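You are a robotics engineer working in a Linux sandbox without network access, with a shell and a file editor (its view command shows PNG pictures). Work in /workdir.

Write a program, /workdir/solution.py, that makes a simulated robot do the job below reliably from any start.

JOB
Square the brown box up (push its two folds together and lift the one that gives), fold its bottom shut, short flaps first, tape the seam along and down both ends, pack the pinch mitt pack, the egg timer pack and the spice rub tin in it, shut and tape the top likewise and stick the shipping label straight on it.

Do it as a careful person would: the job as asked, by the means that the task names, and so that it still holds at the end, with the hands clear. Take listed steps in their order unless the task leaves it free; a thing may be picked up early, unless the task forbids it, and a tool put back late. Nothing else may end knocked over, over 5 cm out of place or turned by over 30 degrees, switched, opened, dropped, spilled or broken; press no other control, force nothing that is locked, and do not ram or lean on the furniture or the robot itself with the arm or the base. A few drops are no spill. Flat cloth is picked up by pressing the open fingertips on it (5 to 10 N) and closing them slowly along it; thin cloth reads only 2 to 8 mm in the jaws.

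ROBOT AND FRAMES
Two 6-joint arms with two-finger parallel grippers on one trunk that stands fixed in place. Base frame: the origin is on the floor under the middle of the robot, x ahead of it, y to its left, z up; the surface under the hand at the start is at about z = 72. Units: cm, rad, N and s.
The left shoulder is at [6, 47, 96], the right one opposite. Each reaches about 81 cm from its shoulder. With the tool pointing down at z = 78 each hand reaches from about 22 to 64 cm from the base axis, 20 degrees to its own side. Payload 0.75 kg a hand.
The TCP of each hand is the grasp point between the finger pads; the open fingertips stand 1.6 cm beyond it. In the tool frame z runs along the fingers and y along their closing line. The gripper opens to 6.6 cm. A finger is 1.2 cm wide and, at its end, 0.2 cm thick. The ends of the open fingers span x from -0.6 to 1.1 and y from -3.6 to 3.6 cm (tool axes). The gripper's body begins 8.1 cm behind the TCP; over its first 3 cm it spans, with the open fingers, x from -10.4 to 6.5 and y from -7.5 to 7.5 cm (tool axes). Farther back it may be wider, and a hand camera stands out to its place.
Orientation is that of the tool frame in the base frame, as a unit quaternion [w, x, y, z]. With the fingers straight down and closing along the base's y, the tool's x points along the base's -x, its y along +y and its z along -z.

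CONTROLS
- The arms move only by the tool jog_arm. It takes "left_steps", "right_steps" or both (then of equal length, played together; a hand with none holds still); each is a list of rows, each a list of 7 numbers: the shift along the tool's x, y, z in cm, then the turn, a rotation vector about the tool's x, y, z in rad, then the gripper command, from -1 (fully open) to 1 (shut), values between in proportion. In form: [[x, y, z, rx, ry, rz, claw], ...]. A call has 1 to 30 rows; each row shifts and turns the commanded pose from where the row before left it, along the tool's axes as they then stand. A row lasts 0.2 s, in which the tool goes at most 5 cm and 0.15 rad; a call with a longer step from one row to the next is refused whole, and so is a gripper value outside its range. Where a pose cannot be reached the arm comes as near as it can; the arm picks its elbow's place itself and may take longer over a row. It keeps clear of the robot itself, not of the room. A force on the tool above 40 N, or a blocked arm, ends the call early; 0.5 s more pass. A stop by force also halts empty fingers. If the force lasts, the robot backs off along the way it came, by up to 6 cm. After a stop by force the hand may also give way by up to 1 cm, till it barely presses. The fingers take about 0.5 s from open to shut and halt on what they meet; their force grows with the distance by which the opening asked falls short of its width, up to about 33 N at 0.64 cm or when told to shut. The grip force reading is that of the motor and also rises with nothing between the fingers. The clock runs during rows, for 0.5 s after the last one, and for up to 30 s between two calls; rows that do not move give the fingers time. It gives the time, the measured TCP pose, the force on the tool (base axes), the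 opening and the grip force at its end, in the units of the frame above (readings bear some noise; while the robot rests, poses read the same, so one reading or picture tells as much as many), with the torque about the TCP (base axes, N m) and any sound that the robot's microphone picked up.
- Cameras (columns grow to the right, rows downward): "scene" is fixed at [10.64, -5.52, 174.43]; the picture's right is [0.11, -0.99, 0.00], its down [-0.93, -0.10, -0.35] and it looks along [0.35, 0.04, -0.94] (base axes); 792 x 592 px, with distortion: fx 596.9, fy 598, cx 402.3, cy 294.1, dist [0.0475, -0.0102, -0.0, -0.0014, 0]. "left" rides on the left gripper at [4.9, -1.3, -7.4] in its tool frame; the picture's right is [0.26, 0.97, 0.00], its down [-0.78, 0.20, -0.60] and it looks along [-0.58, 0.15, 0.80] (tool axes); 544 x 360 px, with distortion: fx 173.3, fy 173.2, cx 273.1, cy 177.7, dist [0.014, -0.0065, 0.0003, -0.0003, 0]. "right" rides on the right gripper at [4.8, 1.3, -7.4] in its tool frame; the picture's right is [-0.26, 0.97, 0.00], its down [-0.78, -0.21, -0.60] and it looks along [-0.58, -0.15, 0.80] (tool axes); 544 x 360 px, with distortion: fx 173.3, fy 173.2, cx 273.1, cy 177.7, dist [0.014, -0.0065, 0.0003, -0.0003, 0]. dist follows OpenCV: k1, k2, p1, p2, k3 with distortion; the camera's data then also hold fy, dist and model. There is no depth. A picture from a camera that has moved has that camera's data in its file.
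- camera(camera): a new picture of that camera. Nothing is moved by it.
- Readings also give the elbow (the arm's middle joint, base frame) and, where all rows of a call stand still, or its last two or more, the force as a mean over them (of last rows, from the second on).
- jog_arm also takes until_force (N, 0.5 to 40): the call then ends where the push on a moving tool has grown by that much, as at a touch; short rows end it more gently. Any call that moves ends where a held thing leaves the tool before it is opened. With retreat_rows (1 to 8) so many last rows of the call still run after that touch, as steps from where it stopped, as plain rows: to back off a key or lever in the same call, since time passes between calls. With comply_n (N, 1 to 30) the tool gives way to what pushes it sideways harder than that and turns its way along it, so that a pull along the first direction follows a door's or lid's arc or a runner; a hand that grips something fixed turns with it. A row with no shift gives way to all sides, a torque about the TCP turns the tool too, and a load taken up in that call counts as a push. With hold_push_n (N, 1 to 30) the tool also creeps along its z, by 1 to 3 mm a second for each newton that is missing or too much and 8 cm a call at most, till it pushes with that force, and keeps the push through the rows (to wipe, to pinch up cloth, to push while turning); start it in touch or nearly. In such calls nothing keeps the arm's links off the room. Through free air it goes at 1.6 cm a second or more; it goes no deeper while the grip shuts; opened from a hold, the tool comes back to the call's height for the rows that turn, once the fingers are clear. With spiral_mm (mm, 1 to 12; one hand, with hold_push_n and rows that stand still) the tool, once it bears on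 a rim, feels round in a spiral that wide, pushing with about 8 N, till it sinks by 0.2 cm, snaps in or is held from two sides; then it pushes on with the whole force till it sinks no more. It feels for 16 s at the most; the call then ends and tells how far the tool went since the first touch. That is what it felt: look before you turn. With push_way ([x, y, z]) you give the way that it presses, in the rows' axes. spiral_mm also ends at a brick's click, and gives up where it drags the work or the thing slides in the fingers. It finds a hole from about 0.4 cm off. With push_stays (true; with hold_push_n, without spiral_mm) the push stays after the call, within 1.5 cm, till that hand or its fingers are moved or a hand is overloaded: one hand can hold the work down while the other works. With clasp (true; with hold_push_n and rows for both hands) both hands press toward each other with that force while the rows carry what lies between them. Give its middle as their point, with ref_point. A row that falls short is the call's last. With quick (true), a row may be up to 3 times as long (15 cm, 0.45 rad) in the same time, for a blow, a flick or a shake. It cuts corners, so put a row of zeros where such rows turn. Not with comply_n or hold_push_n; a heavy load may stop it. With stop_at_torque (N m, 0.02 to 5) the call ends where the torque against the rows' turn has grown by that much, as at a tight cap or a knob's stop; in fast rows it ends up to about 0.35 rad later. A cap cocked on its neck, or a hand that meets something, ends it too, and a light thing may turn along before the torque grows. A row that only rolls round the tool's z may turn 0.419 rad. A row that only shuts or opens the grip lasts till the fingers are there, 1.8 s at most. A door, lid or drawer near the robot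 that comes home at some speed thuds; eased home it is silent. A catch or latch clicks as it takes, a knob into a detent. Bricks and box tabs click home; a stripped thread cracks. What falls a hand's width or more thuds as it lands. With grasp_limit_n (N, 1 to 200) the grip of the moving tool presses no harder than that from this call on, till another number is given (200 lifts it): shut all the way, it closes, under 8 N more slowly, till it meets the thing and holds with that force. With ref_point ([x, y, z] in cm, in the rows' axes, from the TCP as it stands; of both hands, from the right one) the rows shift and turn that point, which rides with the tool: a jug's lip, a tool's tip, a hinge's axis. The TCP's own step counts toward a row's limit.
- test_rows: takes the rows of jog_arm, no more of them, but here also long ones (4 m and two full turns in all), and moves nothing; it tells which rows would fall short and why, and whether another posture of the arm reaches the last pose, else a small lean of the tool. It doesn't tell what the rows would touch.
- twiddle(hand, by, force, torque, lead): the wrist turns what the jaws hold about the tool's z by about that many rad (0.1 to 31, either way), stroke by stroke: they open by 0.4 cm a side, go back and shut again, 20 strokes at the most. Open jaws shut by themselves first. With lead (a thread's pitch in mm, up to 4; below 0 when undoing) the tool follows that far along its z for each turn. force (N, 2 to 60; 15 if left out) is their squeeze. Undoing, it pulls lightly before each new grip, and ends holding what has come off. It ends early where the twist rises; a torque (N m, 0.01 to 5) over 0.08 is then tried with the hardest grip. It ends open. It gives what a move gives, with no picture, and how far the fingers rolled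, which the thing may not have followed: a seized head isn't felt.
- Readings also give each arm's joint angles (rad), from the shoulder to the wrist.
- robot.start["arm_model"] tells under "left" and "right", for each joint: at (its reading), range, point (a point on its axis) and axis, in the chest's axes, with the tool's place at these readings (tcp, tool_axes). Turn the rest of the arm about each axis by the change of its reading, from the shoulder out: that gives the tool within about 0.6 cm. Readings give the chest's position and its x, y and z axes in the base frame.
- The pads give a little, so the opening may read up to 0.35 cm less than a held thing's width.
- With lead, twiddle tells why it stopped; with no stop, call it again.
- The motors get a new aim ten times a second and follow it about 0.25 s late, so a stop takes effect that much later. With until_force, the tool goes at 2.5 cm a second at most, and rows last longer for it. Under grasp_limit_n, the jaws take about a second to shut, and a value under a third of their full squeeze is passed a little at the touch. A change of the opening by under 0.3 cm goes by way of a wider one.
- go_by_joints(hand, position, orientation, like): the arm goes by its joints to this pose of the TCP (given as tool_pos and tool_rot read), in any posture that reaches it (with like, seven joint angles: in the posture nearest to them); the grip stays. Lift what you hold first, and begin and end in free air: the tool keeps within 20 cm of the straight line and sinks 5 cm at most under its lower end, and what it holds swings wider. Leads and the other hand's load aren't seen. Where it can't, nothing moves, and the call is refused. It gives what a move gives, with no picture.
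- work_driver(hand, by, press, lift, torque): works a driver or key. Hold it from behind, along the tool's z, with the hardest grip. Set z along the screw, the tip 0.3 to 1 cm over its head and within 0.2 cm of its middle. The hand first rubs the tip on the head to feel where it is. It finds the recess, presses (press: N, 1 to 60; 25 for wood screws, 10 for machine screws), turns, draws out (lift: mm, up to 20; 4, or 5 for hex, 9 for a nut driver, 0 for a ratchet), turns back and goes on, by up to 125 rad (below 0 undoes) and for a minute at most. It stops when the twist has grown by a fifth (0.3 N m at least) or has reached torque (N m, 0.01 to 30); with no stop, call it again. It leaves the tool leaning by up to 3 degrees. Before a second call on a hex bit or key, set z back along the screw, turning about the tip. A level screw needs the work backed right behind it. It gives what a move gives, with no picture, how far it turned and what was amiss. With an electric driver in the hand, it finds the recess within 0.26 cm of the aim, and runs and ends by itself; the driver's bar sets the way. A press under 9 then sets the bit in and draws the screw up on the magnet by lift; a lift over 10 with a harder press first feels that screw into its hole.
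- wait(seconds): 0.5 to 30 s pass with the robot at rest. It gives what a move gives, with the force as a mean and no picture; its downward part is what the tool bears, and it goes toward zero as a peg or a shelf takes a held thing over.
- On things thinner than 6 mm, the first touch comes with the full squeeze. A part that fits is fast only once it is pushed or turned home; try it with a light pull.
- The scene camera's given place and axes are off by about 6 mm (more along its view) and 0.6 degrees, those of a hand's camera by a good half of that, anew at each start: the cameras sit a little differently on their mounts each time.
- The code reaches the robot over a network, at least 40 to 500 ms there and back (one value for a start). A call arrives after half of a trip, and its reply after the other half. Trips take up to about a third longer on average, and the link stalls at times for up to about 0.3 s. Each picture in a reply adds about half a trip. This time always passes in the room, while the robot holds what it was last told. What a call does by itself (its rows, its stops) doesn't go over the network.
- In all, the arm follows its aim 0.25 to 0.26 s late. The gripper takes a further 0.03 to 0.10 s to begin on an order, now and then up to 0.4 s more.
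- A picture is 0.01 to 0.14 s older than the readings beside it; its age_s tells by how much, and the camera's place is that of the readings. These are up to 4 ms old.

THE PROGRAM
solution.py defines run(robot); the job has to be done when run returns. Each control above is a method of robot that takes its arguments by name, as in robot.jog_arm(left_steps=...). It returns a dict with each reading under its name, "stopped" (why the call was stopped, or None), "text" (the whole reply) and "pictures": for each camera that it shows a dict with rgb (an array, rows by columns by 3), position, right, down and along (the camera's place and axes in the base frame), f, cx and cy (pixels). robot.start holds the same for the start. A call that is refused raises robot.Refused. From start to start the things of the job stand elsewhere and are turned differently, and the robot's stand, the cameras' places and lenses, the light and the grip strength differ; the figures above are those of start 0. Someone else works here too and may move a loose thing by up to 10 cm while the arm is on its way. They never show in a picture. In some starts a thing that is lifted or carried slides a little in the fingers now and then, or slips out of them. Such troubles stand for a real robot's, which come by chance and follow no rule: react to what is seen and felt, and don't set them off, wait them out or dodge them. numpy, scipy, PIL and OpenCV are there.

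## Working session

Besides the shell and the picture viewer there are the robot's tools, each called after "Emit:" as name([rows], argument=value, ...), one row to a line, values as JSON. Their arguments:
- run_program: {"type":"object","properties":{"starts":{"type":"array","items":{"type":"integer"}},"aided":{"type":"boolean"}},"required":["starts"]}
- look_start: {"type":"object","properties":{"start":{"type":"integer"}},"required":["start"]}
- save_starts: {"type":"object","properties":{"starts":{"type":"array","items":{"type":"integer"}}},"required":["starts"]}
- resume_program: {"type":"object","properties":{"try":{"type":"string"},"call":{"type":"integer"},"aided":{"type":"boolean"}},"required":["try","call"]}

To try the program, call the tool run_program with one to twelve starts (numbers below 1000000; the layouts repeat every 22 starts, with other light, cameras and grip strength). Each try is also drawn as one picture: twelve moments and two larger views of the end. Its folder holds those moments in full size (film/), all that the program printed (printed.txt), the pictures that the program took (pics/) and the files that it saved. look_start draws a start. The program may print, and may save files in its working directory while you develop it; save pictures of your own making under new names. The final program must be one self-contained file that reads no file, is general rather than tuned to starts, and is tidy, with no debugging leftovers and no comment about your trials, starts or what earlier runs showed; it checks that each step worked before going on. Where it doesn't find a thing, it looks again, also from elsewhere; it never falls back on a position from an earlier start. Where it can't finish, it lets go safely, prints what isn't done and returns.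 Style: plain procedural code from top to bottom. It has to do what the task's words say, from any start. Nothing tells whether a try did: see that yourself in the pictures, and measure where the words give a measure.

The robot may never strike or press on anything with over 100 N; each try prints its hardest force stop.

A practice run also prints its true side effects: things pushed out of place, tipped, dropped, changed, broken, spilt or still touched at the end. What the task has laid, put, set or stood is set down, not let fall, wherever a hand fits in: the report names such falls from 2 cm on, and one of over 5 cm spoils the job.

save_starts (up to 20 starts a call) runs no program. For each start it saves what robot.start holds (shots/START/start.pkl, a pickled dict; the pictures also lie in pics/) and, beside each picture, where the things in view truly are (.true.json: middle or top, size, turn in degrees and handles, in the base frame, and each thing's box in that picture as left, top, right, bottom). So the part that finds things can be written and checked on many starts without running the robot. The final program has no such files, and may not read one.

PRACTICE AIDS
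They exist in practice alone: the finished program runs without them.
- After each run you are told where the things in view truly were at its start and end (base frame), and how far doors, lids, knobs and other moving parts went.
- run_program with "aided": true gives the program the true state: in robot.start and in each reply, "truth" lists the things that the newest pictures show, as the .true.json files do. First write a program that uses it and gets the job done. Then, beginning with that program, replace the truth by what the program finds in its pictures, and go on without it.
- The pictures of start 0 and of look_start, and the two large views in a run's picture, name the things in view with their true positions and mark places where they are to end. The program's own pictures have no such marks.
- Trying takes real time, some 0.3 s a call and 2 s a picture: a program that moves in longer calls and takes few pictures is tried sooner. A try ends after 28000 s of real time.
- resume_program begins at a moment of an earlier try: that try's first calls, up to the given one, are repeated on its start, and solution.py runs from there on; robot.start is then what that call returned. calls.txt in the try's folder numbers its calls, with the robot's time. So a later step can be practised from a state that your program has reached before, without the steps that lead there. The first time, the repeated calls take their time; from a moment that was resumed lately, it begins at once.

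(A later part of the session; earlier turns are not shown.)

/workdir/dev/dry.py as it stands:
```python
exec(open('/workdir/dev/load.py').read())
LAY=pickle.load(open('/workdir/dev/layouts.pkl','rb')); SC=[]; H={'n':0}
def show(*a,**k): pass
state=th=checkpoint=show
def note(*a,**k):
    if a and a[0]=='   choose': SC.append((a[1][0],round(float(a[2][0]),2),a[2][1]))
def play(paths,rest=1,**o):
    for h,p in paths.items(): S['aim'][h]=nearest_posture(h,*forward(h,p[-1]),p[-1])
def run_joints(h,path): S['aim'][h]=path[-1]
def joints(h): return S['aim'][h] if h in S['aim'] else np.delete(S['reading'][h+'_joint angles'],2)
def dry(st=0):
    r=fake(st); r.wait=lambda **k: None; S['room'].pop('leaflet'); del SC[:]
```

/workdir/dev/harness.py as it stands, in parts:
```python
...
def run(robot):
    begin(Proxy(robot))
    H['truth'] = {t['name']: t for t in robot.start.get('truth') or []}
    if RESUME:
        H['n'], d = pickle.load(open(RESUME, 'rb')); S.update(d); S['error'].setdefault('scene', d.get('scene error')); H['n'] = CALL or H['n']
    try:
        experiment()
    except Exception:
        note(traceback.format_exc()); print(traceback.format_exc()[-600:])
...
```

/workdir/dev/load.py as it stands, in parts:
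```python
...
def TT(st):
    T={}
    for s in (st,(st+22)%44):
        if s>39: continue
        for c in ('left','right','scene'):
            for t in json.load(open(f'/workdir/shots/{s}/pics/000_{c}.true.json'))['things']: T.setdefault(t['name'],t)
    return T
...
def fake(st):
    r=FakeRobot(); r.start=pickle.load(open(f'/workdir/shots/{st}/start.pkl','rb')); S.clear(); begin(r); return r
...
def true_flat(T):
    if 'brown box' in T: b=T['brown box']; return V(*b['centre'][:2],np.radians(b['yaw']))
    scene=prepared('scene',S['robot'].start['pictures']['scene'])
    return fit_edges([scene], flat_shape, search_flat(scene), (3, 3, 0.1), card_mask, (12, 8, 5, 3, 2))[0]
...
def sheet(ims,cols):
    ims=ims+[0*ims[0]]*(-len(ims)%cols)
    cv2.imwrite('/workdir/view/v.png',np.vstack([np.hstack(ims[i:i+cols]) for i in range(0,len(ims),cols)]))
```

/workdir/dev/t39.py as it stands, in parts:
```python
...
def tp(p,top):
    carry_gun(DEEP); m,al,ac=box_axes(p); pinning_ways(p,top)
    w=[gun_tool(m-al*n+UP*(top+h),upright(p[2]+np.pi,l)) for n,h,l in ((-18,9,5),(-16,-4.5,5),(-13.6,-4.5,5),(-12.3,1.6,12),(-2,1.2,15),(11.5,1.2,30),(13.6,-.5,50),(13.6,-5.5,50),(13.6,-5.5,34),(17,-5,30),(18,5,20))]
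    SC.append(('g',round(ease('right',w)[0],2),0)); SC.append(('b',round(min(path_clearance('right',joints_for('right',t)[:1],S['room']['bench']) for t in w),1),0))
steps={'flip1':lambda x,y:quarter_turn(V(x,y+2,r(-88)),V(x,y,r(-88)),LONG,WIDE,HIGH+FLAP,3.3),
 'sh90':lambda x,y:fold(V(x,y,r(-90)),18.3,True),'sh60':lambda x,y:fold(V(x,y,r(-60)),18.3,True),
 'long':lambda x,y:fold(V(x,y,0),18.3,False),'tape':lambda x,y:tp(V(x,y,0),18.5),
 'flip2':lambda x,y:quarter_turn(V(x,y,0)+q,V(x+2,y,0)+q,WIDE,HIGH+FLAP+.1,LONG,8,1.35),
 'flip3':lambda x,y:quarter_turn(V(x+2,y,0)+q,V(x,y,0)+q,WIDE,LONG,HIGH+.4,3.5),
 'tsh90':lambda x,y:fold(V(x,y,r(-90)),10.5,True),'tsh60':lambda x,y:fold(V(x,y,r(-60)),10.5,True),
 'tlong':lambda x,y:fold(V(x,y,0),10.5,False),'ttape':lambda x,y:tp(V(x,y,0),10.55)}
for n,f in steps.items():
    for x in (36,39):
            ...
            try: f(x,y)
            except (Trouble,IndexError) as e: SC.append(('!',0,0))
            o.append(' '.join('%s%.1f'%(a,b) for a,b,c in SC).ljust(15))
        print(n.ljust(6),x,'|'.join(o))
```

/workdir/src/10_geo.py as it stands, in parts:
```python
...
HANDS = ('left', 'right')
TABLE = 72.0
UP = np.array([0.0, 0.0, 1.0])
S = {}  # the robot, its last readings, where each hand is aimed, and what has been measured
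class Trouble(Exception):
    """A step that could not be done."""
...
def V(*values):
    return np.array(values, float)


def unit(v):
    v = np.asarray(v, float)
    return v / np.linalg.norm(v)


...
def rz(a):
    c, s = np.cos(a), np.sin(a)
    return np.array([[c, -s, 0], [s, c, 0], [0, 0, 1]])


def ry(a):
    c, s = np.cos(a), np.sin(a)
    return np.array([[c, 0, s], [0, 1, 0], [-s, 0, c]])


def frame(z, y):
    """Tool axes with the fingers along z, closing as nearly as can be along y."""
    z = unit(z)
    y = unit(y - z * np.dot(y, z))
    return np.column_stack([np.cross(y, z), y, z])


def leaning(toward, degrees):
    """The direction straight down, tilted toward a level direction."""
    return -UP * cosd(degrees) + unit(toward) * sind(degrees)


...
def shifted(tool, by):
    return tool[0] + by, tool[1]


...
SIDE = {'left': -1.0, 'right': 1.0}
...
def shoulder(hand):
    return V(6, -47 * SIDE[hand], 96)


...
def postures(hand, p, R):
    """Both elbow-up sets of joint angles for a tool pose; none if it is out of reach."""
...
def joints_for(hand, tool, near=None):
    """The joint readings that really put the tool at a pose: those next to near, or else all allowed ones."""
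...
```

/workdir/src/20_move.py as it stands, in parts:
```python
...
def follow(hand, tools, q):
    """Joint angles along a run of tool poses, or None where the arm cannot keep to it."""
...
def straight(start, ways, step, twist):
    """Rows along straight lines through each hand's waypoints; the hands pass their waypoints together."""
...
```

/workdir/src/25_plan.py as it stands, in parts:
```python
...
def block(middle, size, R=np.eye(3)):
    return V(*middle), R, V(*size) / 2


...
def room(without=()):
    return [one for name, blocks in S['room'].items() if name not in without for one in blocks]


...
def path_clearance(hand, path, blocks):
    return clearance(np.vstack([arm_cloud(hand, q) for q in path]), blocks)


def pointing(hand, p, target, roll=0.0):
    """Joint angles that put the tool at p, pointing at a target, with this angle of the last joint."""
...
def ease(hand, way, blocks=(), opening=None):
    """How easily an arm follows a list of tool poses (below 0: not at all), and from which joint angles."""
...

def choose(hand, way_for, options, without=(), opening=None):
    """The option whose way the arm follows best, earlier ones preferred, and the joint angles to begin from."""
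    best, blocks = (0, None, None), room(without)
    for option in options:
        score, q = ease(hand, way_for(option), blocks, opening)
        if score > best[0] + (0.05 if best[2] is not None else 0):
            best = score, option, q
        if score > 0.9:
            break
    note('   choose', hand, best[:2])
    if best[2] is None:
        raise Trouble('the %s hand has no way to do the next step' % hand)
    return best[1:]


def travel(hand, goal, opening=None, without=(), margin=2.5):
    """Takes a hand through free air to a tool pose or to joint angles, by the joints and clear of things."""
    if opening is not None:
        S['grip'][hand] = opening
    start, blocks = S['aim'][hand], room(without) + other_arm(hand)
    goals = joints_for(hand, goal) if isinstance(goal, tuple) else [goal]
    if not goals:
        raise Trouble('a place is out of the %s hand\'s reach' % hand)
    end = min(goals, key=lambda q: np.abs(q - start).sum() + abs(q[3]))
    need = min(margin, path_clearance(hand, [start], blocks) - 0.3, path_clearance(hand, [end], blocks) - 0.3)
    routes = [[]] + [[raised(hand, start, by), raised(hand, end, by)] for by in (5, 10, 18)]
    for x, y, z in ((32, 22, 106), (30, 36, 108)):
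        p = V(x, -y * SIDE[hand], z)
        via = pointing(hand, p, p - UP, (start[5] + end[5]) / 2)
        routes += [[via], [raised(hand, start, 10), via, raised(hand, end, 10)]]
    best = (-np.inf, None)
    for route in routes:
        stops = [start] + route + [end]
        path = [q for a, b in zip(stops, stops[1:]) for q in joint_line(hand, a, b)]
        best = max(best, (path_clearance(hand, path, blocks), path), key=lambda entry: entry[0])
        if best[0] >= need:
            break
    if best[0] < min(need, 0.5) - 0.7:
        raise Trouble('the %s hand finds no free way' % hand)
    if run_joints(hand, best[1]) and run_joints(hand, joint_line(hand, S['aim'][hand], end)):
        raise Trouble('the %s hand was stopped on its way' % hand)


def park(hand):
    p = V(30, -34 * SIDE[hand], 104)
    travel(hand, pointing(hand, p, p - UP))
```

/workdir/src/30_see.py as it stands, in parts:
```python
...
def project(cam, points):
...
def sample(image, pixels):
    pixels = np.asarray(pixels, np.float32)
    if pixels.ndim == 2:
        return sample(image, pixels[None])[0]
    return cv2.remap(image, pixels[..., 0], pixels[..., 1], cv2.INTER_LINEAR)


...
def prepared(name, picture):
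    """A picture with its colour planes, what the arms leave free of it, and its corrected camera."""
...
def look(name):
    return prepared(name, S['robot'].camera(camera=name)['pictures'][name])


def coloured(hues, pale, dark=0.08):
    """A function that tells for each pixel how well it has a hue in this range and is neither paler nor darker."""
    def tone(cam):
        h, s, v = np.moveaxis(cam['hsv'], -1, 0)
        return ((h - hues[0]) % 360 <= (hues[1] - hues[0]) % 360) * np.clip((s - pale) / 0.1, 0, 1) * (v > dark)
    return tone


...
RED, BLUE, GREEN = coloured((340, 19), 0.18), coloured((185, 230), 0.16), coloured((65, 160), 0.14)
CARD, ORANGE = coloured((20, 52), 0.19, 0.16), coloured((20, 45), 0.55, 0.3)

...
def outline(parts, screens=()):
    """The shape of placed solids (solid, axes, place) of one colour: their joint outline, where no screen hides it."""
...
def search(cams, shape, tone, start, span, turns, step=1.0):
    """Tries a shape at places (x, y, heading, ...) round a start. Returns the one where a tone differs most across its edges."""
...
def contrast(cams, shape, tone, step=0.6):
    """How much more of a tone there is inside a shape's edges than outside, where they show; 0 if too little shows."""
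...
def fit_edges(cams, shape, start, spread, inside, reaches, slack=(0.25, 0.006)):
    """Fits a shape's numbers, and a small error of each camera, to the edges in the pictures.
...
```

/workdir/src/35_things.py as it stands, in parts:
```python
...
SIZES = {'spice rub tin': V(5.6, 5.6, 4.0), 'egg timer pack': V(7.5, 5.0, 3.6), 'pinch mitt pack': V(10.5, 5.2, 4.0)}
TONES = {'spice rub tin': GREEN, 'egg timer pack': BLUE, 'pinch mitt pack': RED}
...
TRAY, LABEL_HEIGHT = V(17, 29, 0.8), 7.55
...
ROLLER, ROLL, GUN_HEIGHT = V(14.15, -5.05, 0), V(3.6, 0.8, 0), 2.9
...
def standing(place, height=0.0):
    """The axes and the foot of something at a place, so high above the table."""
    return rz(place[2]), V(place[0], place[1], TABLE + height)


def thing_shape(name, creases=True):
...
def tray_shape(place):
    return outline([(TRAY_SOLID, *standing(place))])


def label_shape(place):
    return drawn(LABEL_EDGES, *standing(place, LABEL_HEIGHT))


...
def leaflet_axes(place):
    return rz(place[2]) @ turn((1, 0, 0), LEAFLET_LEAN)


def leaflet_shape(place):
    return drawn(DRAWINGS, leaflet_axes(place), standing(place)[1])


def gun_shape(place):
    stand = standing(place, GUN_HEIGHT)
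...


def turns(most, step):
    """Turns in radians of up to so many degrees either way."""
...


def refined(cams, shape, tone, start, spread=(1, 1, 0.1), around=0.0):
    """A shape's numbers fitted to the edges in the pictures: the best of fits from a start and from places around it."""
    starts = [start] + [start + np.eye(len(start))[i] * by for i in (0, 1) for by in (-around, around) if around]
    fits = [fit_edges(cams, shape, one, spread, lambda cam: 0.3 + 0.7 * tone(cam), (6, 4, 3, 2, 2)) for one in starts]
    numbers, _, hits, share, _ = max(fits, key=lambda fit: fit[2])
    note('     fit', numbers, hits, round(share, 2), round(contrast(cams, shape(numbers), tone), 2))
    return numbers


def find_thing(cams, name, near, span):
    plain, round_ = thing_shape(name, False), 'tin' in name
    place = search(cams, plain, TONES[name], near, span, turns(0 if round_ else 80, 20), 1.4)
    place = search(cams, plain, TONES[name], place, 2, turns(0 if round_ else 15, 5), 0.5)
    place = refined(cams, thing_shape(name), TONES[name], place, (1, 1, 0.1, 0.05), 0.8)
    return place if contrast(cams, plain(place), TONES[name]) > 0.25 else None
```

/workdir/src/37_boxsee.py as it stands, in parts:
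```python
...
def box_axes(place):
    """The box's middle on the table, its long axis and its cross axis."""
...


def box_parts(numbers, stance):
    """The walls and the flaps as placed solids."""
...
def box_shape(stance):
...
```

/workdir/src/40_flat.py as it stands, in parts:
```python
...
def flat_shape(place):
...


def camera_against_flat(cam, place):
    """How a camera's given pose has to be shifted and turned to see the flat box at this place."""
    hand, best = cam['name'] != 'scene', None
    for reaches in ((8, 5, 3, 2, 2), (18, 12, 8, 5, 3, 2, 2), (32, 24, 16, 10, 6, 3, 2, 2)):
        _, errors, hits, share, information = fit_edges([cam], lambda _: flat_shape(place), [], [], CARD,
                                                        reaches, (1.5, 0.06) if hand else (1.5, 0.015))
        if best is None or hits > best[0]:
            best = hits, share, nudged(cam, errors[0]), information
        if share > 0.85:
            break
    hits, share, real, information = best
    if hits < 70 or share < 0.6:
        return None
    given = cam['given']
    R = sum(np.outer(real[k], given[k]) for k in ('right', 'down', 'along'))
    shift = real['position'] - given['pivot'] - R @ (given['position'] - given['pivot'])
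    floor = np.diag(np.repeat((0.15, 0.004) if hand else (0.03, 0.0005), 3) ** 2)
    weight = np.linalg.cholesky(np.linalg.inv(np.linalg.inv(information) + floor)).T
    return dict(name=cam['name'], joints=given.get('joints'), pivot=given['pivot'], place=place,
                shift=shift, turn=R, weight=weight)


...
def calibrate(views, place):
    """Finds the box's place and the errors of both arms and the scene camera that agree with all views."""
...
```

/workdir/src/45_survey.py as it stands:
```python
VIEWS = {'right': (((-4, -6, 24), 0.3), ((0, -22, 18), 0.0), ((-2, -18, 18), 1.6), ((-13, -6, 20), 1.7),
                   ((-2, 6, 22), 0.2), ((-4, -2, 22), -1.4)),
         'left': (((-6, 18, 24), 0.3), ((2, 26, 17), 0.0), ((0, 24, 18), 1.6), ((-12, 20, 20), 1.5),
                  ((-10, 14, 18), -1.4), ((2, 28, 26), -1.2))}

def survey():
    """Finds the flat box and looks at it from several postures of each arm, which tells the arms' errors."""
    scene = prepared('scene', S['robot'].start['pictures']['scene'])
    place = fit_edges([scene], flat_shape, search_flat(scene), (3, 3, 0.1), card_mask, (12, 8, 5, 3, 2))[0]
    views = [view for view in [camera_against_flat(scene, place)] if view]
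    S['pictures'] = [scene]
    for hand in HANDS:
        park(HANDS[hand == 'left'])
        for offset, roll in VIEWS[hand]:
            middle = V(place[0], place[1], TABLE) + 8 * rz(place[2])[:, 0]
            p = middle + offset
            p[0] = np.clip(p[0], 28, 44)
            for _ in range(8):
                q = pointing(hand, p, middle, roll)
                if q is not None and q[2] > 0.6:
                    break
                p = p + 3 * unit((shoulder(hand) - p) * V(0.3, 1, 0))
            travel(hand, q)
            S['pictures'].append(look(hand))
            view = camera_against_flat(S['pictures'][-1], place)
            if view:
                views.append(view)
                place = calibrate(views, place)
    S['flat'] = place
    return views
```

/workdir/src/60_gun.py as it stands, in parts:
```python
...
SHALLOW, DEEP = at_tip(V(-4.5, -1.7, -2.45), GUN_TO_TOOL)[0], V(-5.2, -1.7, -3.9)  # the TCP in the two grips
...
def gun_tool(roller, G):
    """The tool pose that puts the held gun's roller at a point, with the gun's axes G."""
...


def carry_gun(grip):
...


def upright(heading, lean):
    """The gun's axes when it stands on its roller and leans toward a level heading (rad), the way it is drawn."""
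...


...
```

```bash
cd /workdir && python3 - <<'E'
s=open('dev/t39.py').read()
a=s.index("    SC.append(('g'"); b=s.index('steps={')
s=s[:a]+'''    e,q0=ease('right',w); SC.append(('g',round(e,2),0))
    path=follow('right',straight({'right':w[0]},{'right':w},3,.12)['right'],q0); SC.append(('b',path_clearance('right',path,S['room']['bench']),0))
    lf=[block(V(60,-15,72)+leaflet_axes(V(0,0,-np.pi/2))@V(0,15,-5),(90,30,10),leaflet_axes(V(0,0,-np.pi/2)))]; SC.append(('L',path_clearance('right',path,lf),0))
'''+s[b:]
s=s.replace("(Trouble,IndexError)","Exception").replace("for n,f in steps.items():","for h in (-15,10): steps['tape%d'%h]=lambda x,y,h=h:tp(V(x,y,r(h)),18.5); steps['tt%d'%h]=lambda x,y,h=h:tp(V(x,y,r(h)),10.55)\nfor n,f in list(steps.items())[4:]:").replace('ljust(15)','ljust(21)')
open('dev/t39.py','w').write(s)
E
time python3 dev/t39.py
```

```text
tape   36 l1.0 g0.1 b0.8 L9.1  |l1.0 g0.3 b0.8 L9.1  |l1.0 g0.5 b0.8 L9.1  |l1.0 g0.7 b0.8 L9.1  |l0.0 !0.0            |l0.0 !0.0            
tape   39 l1.0 g-inf !0.0      |l1.0 g-inf !0.0      |l1.0 g0.7 b2.0 L6.4  |l1.0 g0.9 b2.0 L6.4  |l0.0 !0.0            |l0.0 !0.0            
flip2  36 l0.9 r1.0            |l0.9 r0.9            |l0.9 r1.0            |l1.0 r1.0            |l0.8 r1.0            |l0.6 r1.0            
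flip2  39 l0.9 r0.9            |l1.0 r1.0            |l1.0 r1.0            |l0.9 r1.0            |l0.7 r1.0            |l0.4 r1.0            
flip3  36 l1.0 r1.0            |l0.9 r1.0            |l1.0 r1.0            |l0.7 r1.0            |l0.3 r1.0            |l0.0 !0.0            
flip3  39 l1.0 r1.0            |l0.9 r1.0            |l0.6 r1.0            |l0.3 r1.0            |l0.0 !0.0            |l0.0 !0.0            
tsh90  36 l1.0 r1.0            |l1.0 r1.0            |l1.0 r1.0            |l0.9 r1.0            |l0.1 r1.0            |l0.0 !0.0            
tsh90  39 l1.0 r1.0            |l1.0 r1.0            |l1.0 r1.0            |l0.5 r1.0            |l0.0 !0.0            |l0.0 !0.0            
tsh60  36 l0.1 r1.0 !0.0       |l0.0 !0.0            |l0.0 !0.0            |l0.0 !0.0            |l0.3 r1.0            |l0.0 !0.0            
tsh60  39 l0.0 !0.0            |l0.0 r1.0            |l0.0 !0.0            |l0.0 !0.0            |l0.0 r1.0            |l0.0 !0.0            
tlong  36 l1.0 r1.0            |l1.0 r1.0            |l1.0 r1.0            |l1.0 r1.0            |l0.7 r1.0            |l0.0 !0.0            
tlong  39 l1.0 r1.0            |l1.0 r1.0            |l1.0 r1.0            |l0.9 r1.0            |l0.2 r1.0            |l0.0 !0.0            
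ttape  36 l0.2 g0.0 b-1.9 L5.3 |l0.2 g0.1 b-1.9 L5.3 |l0.2 g0.3 b-1.9 L5.3 |l0.2 g0.6 b-1.9 L5.3 |l0.2 g0.2 b-1.9 L5.3 |l0.0 !0.0            
ttape  39 l1.0 g0.5 b-0.1 L2.7 |l1.0 g0.8 b-0.1 L2.7 |l1.0 g1.0 b-0.1 L2.7 |l0.9 g0.8 b-0.1 L2.7 |l0.0 !0.0            |l0.0 !0.0            
tape-15 36 l1.0 g-inf !0.0      |l1.0 g-inf !0.0      |l1.0 g-inf !0.0      |l1.0 g-inf !0.0      |l1.0 g-inf !0.0      |l0.6 g-inf !0.0      
tape-15 39 l1.0 g-inf !0.0      |l1.0 g-inf !0.0      |l1.0 g-inf !0.0      |l1.0 g-inf !0.0      |l1.0 g-inf !0.0      |l0.0 !0.0            
tt-15  36 l0.6 g-inf !0.0      |l0.7 g-inf !0.0      |l0.8 g-inf !0.0      |l0.9 g-inf !0.0      |l1.0 g-inf !0.0      |l0.4 g-inf !0.0      
tt-15  39 l1.0 g-inf !0.0      |l0.9 g-inf !0.0      |l1.0 g-inf !0.0      |l1.0 g-inf !0.0      |l0.6 g-inf !0.0      |l0.0 !0.0            
tape10 36 l1.0 g-inf !0.0      |l1.0 g-inf !0.0      |l1.0 g-inf !0.0      |l0.0 !0.0            |l0.0 !0.0            |l0.0 !0.0            
tape10 39 l1.0 g-inf !0.0      |l1.0 g-inf !0.0      |l1.0 g-inf !0.0      |l0.0 !0.0            |l0.0 !0.0            |l0.0 !0.0            
tt10   36 l0.2 g-inf !0.0      |l0.2 g0.9 b-2.2 L5.3 |l0.2 g0.7 b-2.2 L5.3 |l0.1 g0.2 b-2.2 L5.3 |l0.0 !0.0            |l0.0 !0.0            
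tt10   39 l0.7 g-inf !0.0      |l0.8 g-inf !0.0      |l0.8 g-inf !0.0      |l0.0 !0.0            |l0.0 !0.0            |l0.0 !0.0            
real	0m8.342s
user	0m8.405s
sys	0m0.104s
```

```bash
cd /workdir && cat > dev/t40.py <<'E'
exec(open('/workdir/dev/dry.py').read())
dry(); carry_gun(DEEP); r=np.radians
ST=((-18,9,5),(-16,-4.5,5),(-12.3,1.6,12),(-2,1.2,15),(11.5,1.2,30),(13.6,-.5,50),(13.6,-5.5,50),(17,-5,30),(18,5,20))
for p,top in ((V(39,-14,0),18.5),):
    m,al,ac=box_axes(p); print(p,top)
    for n,h,l in ST:
        t=gun_tool(m-al*n+UP*(top+h),upright(p[2]+np.pi,l)); print((n,h,l),t[0],[q for q in postures('right',*t)][:1])
for top in (18.5,10.55):
  for hd in (-12,-6,0,6,12):
    o=[]
    for x in (37,39,41):
      for y in (-8,-11,-14,-17):
        p=V(x,y,r(hd)); m,al,ac=box_axes(p)
        w=[gun_tool(m-al*n+UP*(top+h),upright(p[2]+np.pi,l)) for n,h,l in ((-15.5,3,5),)+ST[1:]]
        o.append('%4.1f'%ease('right',w)[0])
      o.append('|')
    print(top,'%3d'%hd,*o)
E
python3 dev/t40.py | sed 's/array//'
```

```text
[ 39. -14.   0.] 18.5
(-18, 9, 5) [ 58.65 -10.1  119.07] [([0.31, 0.83, 0.49, 1.49, 1.27, 1.74])]
(-16, -4.5, 5) [ 56.65 -10.1  105.57] [([0.32, 0.74, 1.12, 1.67, 1.26, 1.18])]
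(-12.3, 1.6, 12) [ 50.55 -10.1  111.72] [([0.36, 0.47, 1.39, 1.68, 1.22, 1.06])]
(-2, 1.2, 15) [ 39.23 -10.1  111.26] [([0.47, 0.15, 1.88, 1.8 , 1.15, 0.8 ])]
(11.5, 1.2, 30) [ 20.73 -10.1  110.13] [([ 0.85, -0.29,  2.43,  2.13,  0.89,  0.27])]
(13.6, -0.5, 50) [ 12.73 -10.1  105.  ] [([ 1.19, -0.29,  2.66,  2.63,  0.86, -0.53])]
(13.6, -5.5, 50) [ 12.73 -10.1  100.  ] [([ 1.19, -0.07,  2.71,  2.72,  1.11, -0.67])]
(17, -5, 30) [ 15.23 -10.1  103.93] [([ 1.07, -0.21,  2.64,  2.52,  0.96, -0.13])]
(18, 5, 20) [ 17.53 -10.1  114.83] [([ 0.97, -0.44,  2.39,  2.06,  0.69,  0.62])]
18.5 -12 -inf -inf -inf -inf | -inf -inf -inf -inf | -inf -inf -inf -inf |
18.5  -6 -inf -inf -inf -inf | -inf -inf  0.1  0.4 |  0.3  0.4  0.7  0.9 |
18.5   0  0.4  0.6  0.8  0.8 |  0.9  1.0  1.0  0.9 |  0.9  1.0  1.0  1.0 |
18.5   6  1.0  1.0  1.0  0.5 |  0.7  1.0  1.0  0.7 | -inf  0.3  0.9  0.9 |
18.5  12  0.5  1.0  0.8  0.4 | -inf -inf  0.9  0.7 | -inf -inf -inf  0.4 |
10.55 -12 -inf -inf -inf -inf | -inf -inf -inf -inf | -inf -inf -inf -inf |
10.55  -6 -inf -inf -inf -inf | -inf -inf  0.0  0.2 |  0.1  0.3  0.5  0.8 |
10.55   0  0.3  0.4  0.6  0.7 |  0.7  0.9  1.0  0.8 |  0.7  1.0  1.0  1.0 |
10.55   6  1.0  1.0  0.9  0.4 |  0.6  0.9  1.0  0.6 | -0.0  0.4  0.7  0.8 |
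10.55  12  0.5  0.9  0.7  0.3 | -inf  0.4  0.7  0.6 | -inf -inf  0.1  0.5 |
```

```bash
cd /workdir
cat > dev/t41.py <<'E'
exec(open('/workdir/dev/load.py').read())
for st in range(40):
    T=TT(st); r=fake(st); cams=[prepared(n,r.start['pictures'][n]) for n in ('scene',)]; t0=time.time()
    p=search(cams,flat_shape,CARD,V(38,-15,-np.pi/2),(18,24),turns(45,3),1.3); q=fit_edges(cams,flat_shape,p,(3,3,.1),CARD,(12,8,5,3,2))
    t=true_flat(T) if 'brown box' in T else None
    print(st,(q[0]-t).round(1) if t is not None else q[0].round(1),q[2],'%.2f %.2f'%(q[3],contrast(cams,flat_shape(q[0]),CARD)),end=' | ' if st%3<2 else '\n')
E
python3 dev/t41.py
```

```text
0 [ 0.5 -0.5 -0. ] 133 1.00 0.70 | 1 [ 40.1 -11.   -1.3] 222 0.99 0.69 | 2 [-0.   0.3 -0. ] 158 0.98 0.23
3 [-0.  -0.1  0. ] 222 0.99 0.61 | 4 [-5.7 -0.6  0.1] 52 0.39 0.40 | 5 [-1.6 -0.5 -0. ] 160 1.02 0.55
6 [ 0.5  1.  -0. ] 146 1.01 0.82 | 7 [-0.7  0.7 -0. ] 214 1.00 0.77 | 8 [1.2 0.4 0. ] 157 0.99 0.60
9 [-0.6  0.2  0. ] 187 1.01 0.70 | 10 [-0.2 -0.1 -0. ] 108 0.82 0.59 | 11 [0.3 1.1 0. ] 178 0.99 0.70
12 [0.4 0.1 0. ] 186 1.00 0.60 | 13 [-0.6  1.2 -0. ] 180 0.80 0.50 | 14 [-0.7 -0.3  0. ] 116 0.89 0.75
15 [ 41.  -19.5  -1.6] 138 0.88 -0.03 | 16 [ 0.3  0.2 -0. ] 222 0.99 0.78 | 17 [-0.4  0.9 -0. ] 216 0.96 0.53
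18 [ 1.1 -0.1 -0. ] 220 0.98 0.76 | 19 [ 0.6  0.2 -0. ] 119 0.98 0.62 | 20 [ 0.6  0.7 -0. ] 80 0.67 0.50
21 [ 1.  -1.3  0. ] 157 0.99 0.66 | 22 [ 0.4  0.3 -0. ] 128 1.00 0.44 | 23 [ 38.4 -10.7  -1.3] 220 0.98 -0.02
24 [-0.6  0.2 -0. ] 186 1.00 0.54 | 25 [-0.5 -1.3  0. ] 222 0.99 0.74 | 26 [-3.6  1.5  0. ] 33 0.22 0.32
27 [-0.6 -0.2  0. ] 208 0.93 0.01 | 28 [-1.  -0.8 -0. ] 192 1.00 0.54 | 29 [-2.9 -1.3 -0. ] 199 0.89 0.37
30 [-1.   0.5  0. ] 221 0.99 0.30 | 31 [ 0.9 -1.3 -0. ] 224 1.00 0.57 | 32 [ 0.1 -0.  -0. ] 91 0.73 0.51
33 [0.6 0.8 0. ] 179 1.02 0.56 | 34 [ 1.2 -0.5  0. ] 223 1.00 0.46 | 35 [-0.2  0.5 -0. ] 199 0.89 0.51
36 [-0.4  1.1  0. ] 218 0.97 0.67 | 37 [ 41.  -18.3  -1.6] 210 0.94 0.34 | 38 [ 0.6  0.4 -0. ] 221 0.99 0.75
39 [-0.7  0.8 -0. ] 212 0.95 0.63 | 
```

```bash
cd /workdir && cat > dev/t42.py <<'E'
exec(open('/workdir/dev/load.py').read())
ims=[]
for st in (4,26,27):
    r=fake(st); c=prepared('scene',r.start['pictures']['scene'])
    im=c['rgb'][:,:,::-1].copy(); im[c['free']<.5]//=2
    ims+=[cv2.resize(im,None,fx=.65,fy=.65),cv2.resize(cv2.cvtColor((CARD(c)*255).astype(np.uint8),cv2.COLOR_GRAY2BGR),None,fx=.65,fy=.65)]
sheet(ims[::2]+ims[1::2],3)
g=V(*[(x,y,72) for x in range(26,66,1) for y in range(-60,30,2)]); o=[]
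for st in range(0,40,2):
    r=fake(st); s=''
    for n in ('scene','left','right'):
        c=prepared(n,r.start['pictures'][n]); px=project(c,g); h=sample(c['hsv'],px); rgb=sample(c['soft'],px)
        ok=(sample(c['free'],px)>.9)&(h[:,1]<.28)&(h[:,2]>.45)&(h[:,2]<.97); m=np.median(rgb[ok],0); s+=' %4d %s'%(ok.sum(),(m/m.mean()).round(2))
    print(st,s,end='\n' if st%4 else ' || ')
E
python3 dev/t42.py
```

```text
0   576 [1.03 1.02 0.96]  223 [1.03 1.01 0.96]  415 [1.02 1.01 0.97] || 2   678 [1.01 1.02 0.97]  257 [1.01 1.01 0.97]  416 [1.04 1.01 0.95]
4   605 [1.03 1.   0.97]  286 [1.01 1.01 0.98]  356 [1.01 1.01 0.98] || 6   836 [1.05 1.01 0.94]  190 [1.03 1.01 0.96]  372 [1.02 1.01 0.97]
8   518 [1.05 1.01 0.94]  175 [1.04 1.   0.97]  475 [1.04 1.   0.96] || 10   463 [1.02 1.02 0.96]  377 [1.01 1.   0.98]  332 [1.09 1.   0.91]
12   680 [1.01 1.01 0.98]  360 [1.03 1.   0.97]  519 [1.02 1.01 0.97] || 14   463 [1.05 1.01 0.94]  384 [1.05 1.   0.95]  396 [1.04 1.   0.95]
16   814 [0.99 1.01 1.  ]  336 [0.99 1.02 0.99]  342 [1.   1.   0.99] || 18   600 [1.02 1.01 0.97]  246 [0.99 1.01 1.  ]  431 [1.04 1.01 0.96]
20   476 [0.99 1.01 1.  ]  515 [1.02 1.01 0.97]  441 [1.01 1.01 0.98] || 22   524 [1.03 1.   0.97]  317 [0.99 1.01 1.  ]  383 [1.06 0.99 0.95]
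24   695 [0.99 1.03 0.98]  118 [1.05 1.01 0.94]  491 [1.03 1.01 0.96] || 26   470 [1. 1. 1.]  249 [0.98 0.99 1.03]  462 [1.01 1.01 0.99]
28   527 [1.08 1.01 0.92]   65 [1.01 1.01 0.98]  278 [1.03 1.01 0.95] || 30   440 [1.05 1.   0.94]  221 [1.02 0.99 0.99]  310 [1.04 1.   0.96]
32   312 [1.   1.01 0.99]  446 [1.01 1.01 0.97]  456 [1.05 1.   0.95] || 34   900 [1.04 1.01 0.95]  521 [1.04 1.   0.95]  429 [1.04 1.01 0.95]
36   686 [1.05 1.01 0.94]  396 [1.05 1.01 0.94]  449 [1.04 1.01 0.95] || 38   821 [1.05 1.01 0.93]  225 [1.02 1.02 0.96]  367 [1.02 1.02 0.97]
```

View /workdir/view/v.png

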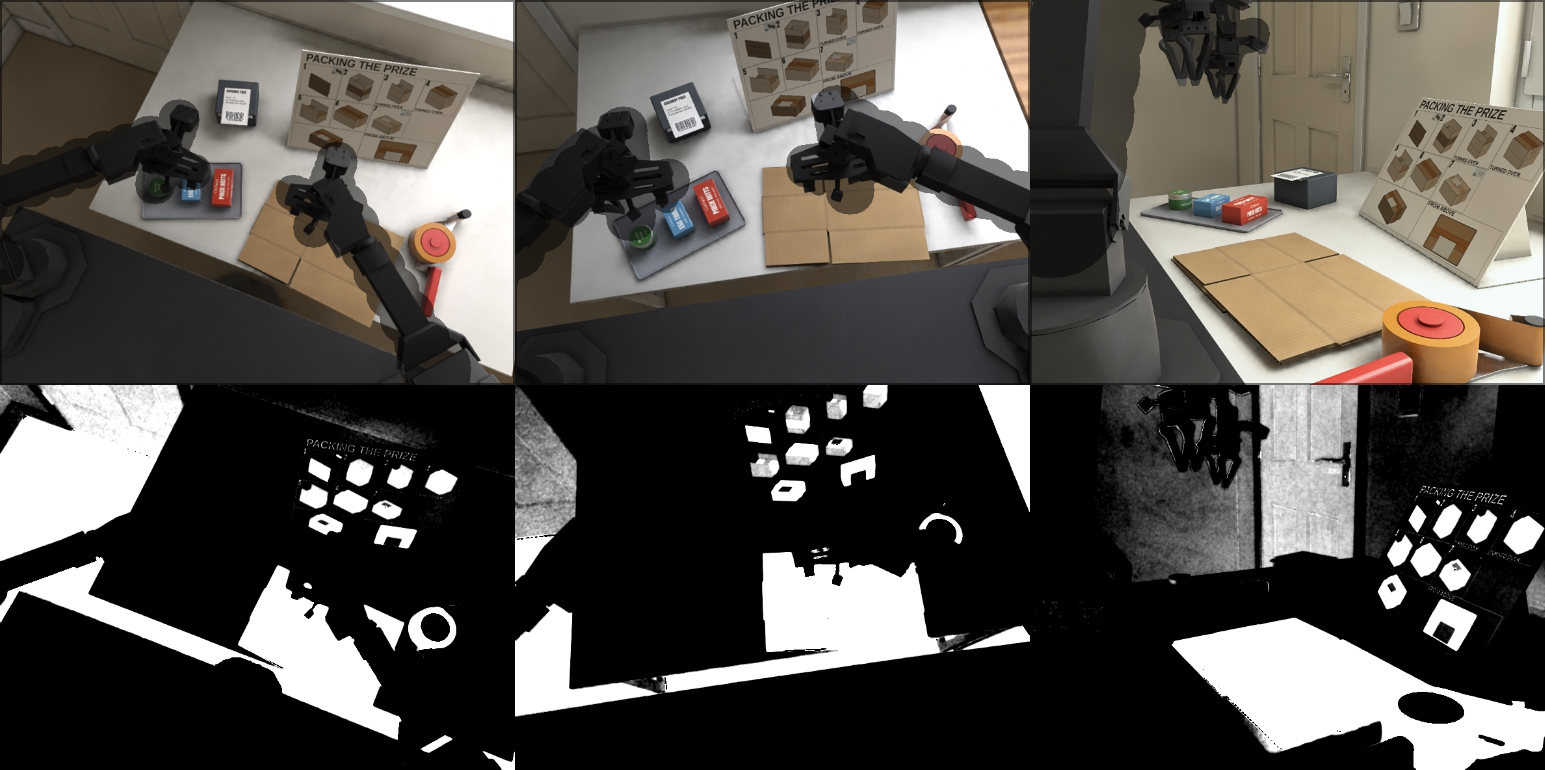

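```bash
cd /workdir && grep -h "heard" runs/068_start3/log.txt runs/063_start3/log.txt runs/062_start3/log.txt | cut -c1-160 | head -14; grep -h "roller a" runs/068_start3/log.txt | cut -c1-150; python3 - <<'E'
import pickle
p=pickle.load(open('/workdir/runs/068_start3/489_scene.pkl','rb')); print([k for k in p[2]])
E
```

```text
   call 476 ['heard: rip']
   call 477 ['heard: rip']
   call 478 ['heard: rip']
   call 479 ['heard: rip, rip, rip']
   call 482 ['heard: rip, rip, rip']
   call 483 ['heard: rip']
   call 485 ['heard: rip, rip, snap, rip']
   call 486 ['heard: snap']
(-18, 9, 5)  [468] roller a -18.10 z 9.08 y 0.07 F [-26. -10.  -2.] T [ 0.35  0.14 -0.37] 1.31
(-16, -4.5, 5)  [473] roller a -15.99 z -4.14 y -0.22 F [2. 1. 0.] T [-0.1   0.08 -0.29] 1.31
(-13.6, -4.5, 5, 6)  [476] roller a -12.81 z -4.94 y 0.71 F [ 3. -2.  0.] T [ 0.38 -1.14  0.69] 1.41
(-13.6, -0.8, 5, 6, 2)  [477] roller a -12.64 z -0.85 y 0.82 F [ 6. -1. -7.] T [ 0.54 -0.97  0.41] 1.43
(-11.5, np.float64(1.6518310239242802), 15, 0.5)  [478] roller a -10.96 z 1.42 y 0.30 F [19.  8. -3.] T [0.19 0.12 0.34] 1.32
(-2, 1.2, 15, 0.5, -11)  [479] roller a -1.46 z 1.01 y -0.11 F [11.  6. -0.] T [-0.03 -0.15  0.28] 1.32
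(11.5, 1.2, 30, 0.5, -7)  [483] roller a 11.87 z 1.09 y 0.15 F [ 6.  5. -0.] T [ 0.09 -0.37  0.27] 1.32
(13.6, -0.5, 50)  [484] roller a 13.73 z -0.58 y 0.15 F [0. 1. 3.] T [-0.17  0.41 -0.16] 1.32
(13.6, -5.5, 50, -6, -1)  [485] roller a 13.12 z -5.56 y -0.04 F [-7. -6.  5.] T [-0.19  1.17 -0.14] 1.41
(13.6, -5.5, 34, -3)  [486] roller a 13.39 z -5.28 y 0.27 F [-7. -3. -9.] T [ 0.38  0.76 -0.3 ] 1.42
(18, 5, 20)  [487] roller a 18.02 z 4.68 y 0.06 F [-1.  2. -5.] T [ 0.    0.21 -0.23] 1.3
['stopped', 'clock', 'left_tool_pos', 'left_tool_rot', 'left_ft_force', 'left_wrist_torque', 'left_finger_gap', 'left_grip_force', 'left_joint angles', 'left_elbow', 'right_tool_pos', 'right_tool_rot', 'right_ft_force', 'right_wrist_torque', 'right_finger_gap', 'right_grip_force', 'right_joint angles', 'right_elbow', "left joints allow a turn about the tool's z of", 'chest position', 'chest axes', 'stops so far', 'truth']
```

```bash
cd /workdir && python3 - <<'E'
s=open('src/25_plan.py').read()
a=s.index('def choose'); b=s.index('def travel')
s=s[:a]+'''def best_option(hand, way_for, options, without=(), opening=None):
    """The ease of the option whose way the arm follows best, that option, and the joint angles to begin from."""
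    best, blocks = (0, None, None), room(without)
    for option in options:
        score, q = ease(hand, way_for(option), blocks, opening)
        if score > best[0] + (0.05 if best[2] is not None else 0):
            best = score, option, q
        if score > 0.9:
            break
    return best


def choose(hand, *plan):
    score, option, q = best_option(hand, *plan)
    note('   choose', hand, (round(score, 2), option))
    if q is None:
        raise Trouble('the %s hand has no way to do the next step' % hand)
    return option, q


def both(way):
    """The arguments of move for a function that gives each hand's way."""
    return {hand: way(hand) for hand in HANDS}


def from_above(tool, height=9):
    return [shifted(tool, UP * height), tool]


'''+s[b:]
open('src/25_plan.py','w').write(s)

s=open('src/30_see.py').read()
s=s.replace('''def coloured(''','''def watch(hand, target, distance=24, heading=None):
    """Takes a hand to where its camera sees a point well, if it can from this heading (degrees), and takes a picture."""
    if heading is None:
        heading = np.degrees(np.arctan2(*(shoulder(hand) - target)[1::-1]))

    def way(style):
        swing, rise, side = style
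        back = rz(np.radians(heading + swing))[:, 0]
        z = leaning(-back, 90 - rise)
        return [(target - z * distance, frame(z, side * np.cross(UP, back)) @ ry(0.27))]

    styles = list(itertools.product((0, 25, -25, 50, -50, 90, -90, 180), (50, 65, 80, 35), (1, -1)))
    travel(hand, best_option(hand, way, styles, (), 6.6)[2], 6.6)
    return look(hand)


def coloured(''')
s=s.replace("CARD, ORANGE = coloured((20, 52), 0.19, 0.16), coloured((20, 45), 0.55, 0.3)","CARD, LIT_CARD, ORANGE = coloured((20, 52), 0.19, 0.16), coloured((20, 52), 0.19, 0.45), coloured((20, 45), 0.5, 0.2)")
open('src/30_see.py','w').write(s)

s=open('src/25_plan.py').read()
s=s.replace("    goals = joints_for(hand, goal) if isinstance(goal, tuple) else [goal]\n","    goals = joints_for(hand, goal) if isinstance(goal, tuple) else [goal] * (goal is not None)\n")
open('src/25_plan.py','w').write(s)

s=open('src/35_things.py').read()
a=s.index('def refined')
s=s[:a]+'''def refined(cams, shape, tone, start, spread=(1, 1, 0.1), around=0.0):
    """Fits a shape from a start and from places around it. Returns the best numbers and how well they match, 0 to 1."""
    starts = [start] + [start + np.eye(len(start))[i] * by for i in (0, 1) for by in (-around, around) if around]
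    fits = [fit_edges(cams, shape, one, spread, lambda cam: 0.3 + 0.7 * tone(cam), (6, 4, 3, 2, 2)) for one in starts]
    numbers, _, hits, share, _ = max(fits, key=lambda fit: fit[2])
    return numbers, share * min(1, hits / 40)


def find_thing(cams, near, span, name):
    plain, is_round = thing_shape(name, False), 'tin' in name
    place = search(cams, plain, TONES[name], near, span, turns(0 if is_round else 80, 20), 1.4)
    place = search(cams, plain, TONES[name], place, 2, turns(0 if is_round else 15, 5), 0.5)
    place, match = refined(cams, thing_shape(name), TONES[name], place, (1, 1, 0.1, 0.1), 0.8)
    told(name, place, match, contrast(cams, plain(place), TONES[name]))
    return place if match > 0.45 and contrast(cams, plain(place), TONES[name]) > 0.25 else None


def find_tray(cams, near, span):
    place, match = refined(cams, tray_shape, dim, search(cams, tray_shape, dim, near, span, turns(87, 6)))
    told('tray', place, match, contrast(cams, tray_shape(place), dim, 1))
    return place if match > 0.45 and contrast(cams, tray_shape(place), dim, 1) > 0.08 else None


def find_label(cams, near, span):
    place = search(cams, feeder_shape, dim, near, span, turns(54, 9), 1.2)
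    place, match = refined(cams, label_shape, bright, search(cams, label_shape, bright, place, 1.5, turns(9, 3), 0.4), around=0.6)
    told('label', place, match, contrast(cams, label_shape(place), bright))
    return place if match > 0.55 and contrast(cams, label_shape(place), bright) > 0.15 else None


def find_gun(cams, near, span):
    place, match = refined(cams, gun_shape, RED, search(cams, gun_shape, RED, near, span, turns(60, 6)))
    told('gun', place, match, contrast(cams, gun_shape(place), RED))
    return place if match > 0.45 and contrast(cams, gun_shape(place), RED) > 0.45 else None


def find_leaflet(cams, near, span):
    place = search(cams, leaflet_shape, dim, near, span, turns(28, 4), 1.5)
    place = search(cams, leaflet_shape, dim, place, 2, turns(4, 1), 0.8)
    told('leaflet', place, 0, contrast(cams, leaflet_shape(place), dim))
    return place if contrast(cams, leaflet_shape(place), dim) > 0.09 else None


def look_for(what, hand, find, near, span, *more, distance=22):
    """Finds a thing with a hand's camera; if it is not where expected, with the scene camera's help or from elsewhere."""
    for shift in (0, 0, 12, -12):
        target = V(near[0], near[1] + shift, TABLE + 3)
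        place = find([watch(hand, target, distance + abs(shift) / 2)], near, np.add(span, abs(shift)), *more)
        if place is not None:
            return place
        hint = find([look('scene')], near, np.add(span, 15), *more)
        near, distance = near if hint is None else hint, distance + 2
    raise Trouble('the %s is not to be seen' % what)


def note_thing(name, place):
    S[name] = place
    S['room'][name] = [block((place[0], place[1], place[3] + SIZES[name][2] / 2), SIZES[name], rz(place[2]))]


def note_gun(place):
    S['gun'] = place
    G, middle = standing(place, GUN_HEIGHT)
    S['room']['gun'] = [block(middle + G @ ROLL, (11, 4.6, 5.8), G @ rz(angle)) for angle in np.radians((0, 45, 90, 135))]
    S['room']['gun'] += [block(middle + G @ V(-8.5, -1.7, -0.7), (13.6, 2.4, 4.4), G), block(middle + G @ V(11, -3, 0), (9, 6.6, 5.8), G)]


def note_label(place):
    S['label'] = place
    R, at = standing(place, 3.75)
    S['room']['feeder'] = [block(at + R[:, 0] * 3, (10.8, 11.8, 7.5), R)]
    S['room']['label'] = [block(at + UP * 3.8, (11.4, 7.6, 0.2), R)]
'''
open('src/35_things.py','w').write(s)

s=open('src/37_boxsee.py').read()
s+='''

def box_numbers(place, short=0, long=0, skew=0):
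    return np.r_[place[:3], np.radians([skew, short, short, long, long])]


def note_box(numbers, stance):
    S['box'], S['stance'] = numbers, stance
    R, at = standing(numbers)
    points = (outline(box_parts(numbers, stance))[0] - at) @ R
    S['room']['box'] = [block(at + R @ (points.min(0) + points.max(0)) / 2, np.ptp(points, axis=0), R)]


def fit_box(cams, numbers, stance, most=24):
    shape = box_shape(stance)
    numbers = search(cams, shape, CARD, numbers, 12, turns(most, 4), 1.2)
    numbers, match = refined(cams, shape, CARD, numbers, (1, 1, 0.1, 0.06, 0.1, 0.1, 0.1, 0.1))
    return match * (0.5 + 0.5 * contrast(cams, shape(numbers), CARD, 1)), numbers, stance


def find_box(*guesses):
    """Looks at the box with all cameras and notes it. Tells which of the guesses (numbers, stance) is right."""
    note_box(*guesses[0])
    for distance, heading, most in ((27, 105, 24), (33, 130, 48)):
        middle = S['room']['box'][0][0]
        cams = [watch(hand, middle, distance, -heading * SIDE[hand]) for hand in HANDS] + [look('scene')]
        fits = [fit_box(cams, *guess, most) for guess in guesses]
        best = int(np.argmax([fit[0] for fit in fits]))
        told('box', fits[best][1], *[fit[0] for fit in fits])
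        if fits[best][0] > 0.5:
            note_box(*fits[best][1:])
            S['pictures'] = cams
            return best
    raise Trouble('the box is not to be seen as it should stand')


def check_unmoved(shape, numbers):
    """With the hands about to touch the box, makes sure that it is still where it was seen."""
    cams = [look(name) for name in (*HANDS, 'scene')]
    now = search(cams, shape, CARD, numbers, 11, turns(24, 6), 1.2)
    before, after = (contrast(cams, shape(one), CARD, 1) for one in (numbers, now))
    note('     unmoved', round(before, 2), round(after, 2), (now - numbers)[:3])
    if np.linalg.norm((now - numbers)[:3] * V(1, 1, 12)) > 1.6 and after > before + 0.2:
        raise Trouble('the box has been moved')
'''
open('src/37_boxsee.py','w').write(s)

s=open('src/40_flat.py').read()
s=s.replace('''def camera_against_flat''','''def find_flat(cams, near, span, most):
    place = search(cams, flat_shape, LIT_CARD, near, span, turns(most, 3), 1.3)
    place, _, hits, share, _ = fit_edges(cams, flat_shape, place, (3, 3, 0.1), CARD, (12, 8, 5, 3, 2))
    told('flat', place, hits, share)
    return place if hits > 70 and share > 0.6 else None


def note_flat(place):
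    S['box'], S['stance'] = place, 'flat'
    R, at = standing(place, 0.7)
    S['room']['box'] = [block(at + R[:, 0] * 8, (40.4, 26.4, 1.4), R)]


def camera_against_flat''')
open('src/40_flat.py','w').write(s)

s=open('src/45_survey.py').read()
a=s.index('def survey')
s=s[:a]+'''def measure_arms():
    """Finds the flat box and looks at it from several postures of each arm, which tells the arms' errors."""
    for hand in HANDS:
        park(hand)
    scene, usual = look('scene'), V(38, -15, -np.pi / 2)
    place = find_flat([scene], usual, (18, 24), 45)
    if place is None:
        place = look_for('flat box', 'right', find_flat, usual, 20, 45, distance=32)
    views = [camera_against_flat(scene, place)]
    for hand in HANDS:
        for offset, roll in VIEWS[hand]:
            middle = V(place[0], place[1], TABLE) + 8 * rz(place[2])[:, 0]
            p = middle + offset
            p[0] = np.clip(p[0], 28, 44)
            for _ in range(8):
                q = pointing(hand, p, middle, roll)
                if q is not None and q[2] > 0.6:
                    break
                p = p + 3 * unit((shoulder(hand) - p) * V(0.3, 1, 0))
            travel(hand, q)
            views.append(camera_against_flat(look(hand), place))
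            if views[-1]:
                place = calibrate([view for view in views if view], place)
        park(hand)
        if sum(bool(view) and view['name'] == hand for view in views) < 3:
            raise Trouble('the %s camera does not show the flat box well enough' % hand)
    note('   views', ''.join(view['name'][0] if view else '-' for view in views))
    told('flat', place)
    note_flat(place)


def find_everything():
    """Finds the things to pack, the tape gun and the label, and the tray and the leaflet that are to be kept clear of."""
    cams = [watch('right', V(64, -16, 82), 26, -150), look('scene')]
    leaflet = find_leaflet(cams, V(64, -18, -np.pi / 2), (18, 26))
    if leaflet is not None:
        R = leaflet_axes(leaflet)
        S['room']['leaflet'] = [block(standing(leaflet)[1] + R @ V(0, 15, -3), (42, 30, 6), R)]
    note_gun(look_for('tape gun', 'right', find_gun, V(42, -53, 0), 18, distance=26))
    S['gun place'] = S['gun']
    park('right')
    tray = look_for('tray', 'left', find_tray, V(41, 20, 0), 16, distance=30)
    S['room']['tray'] = [block((tray[0], tray[1], TABLE + 0.4), TRAY, rz(tray[2]))]
    cams = [watch('left', standing(tray, 2)[1], 20)]
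    for name in SIZES:
        near = V(*tray, TABLE + 0.4)
        place = find_thing(cams, near, 18, name)
        note_thing(name, look_for(name, 'left', find_thing, near, 20, name) if place is None else place)
    note_label(look_for('label', 'left', find_label, V(63, 15, 0), 18))
    park('left')
'''
open('src/45_survey.py','w').write(s)
E
```

```text
(no output)
```

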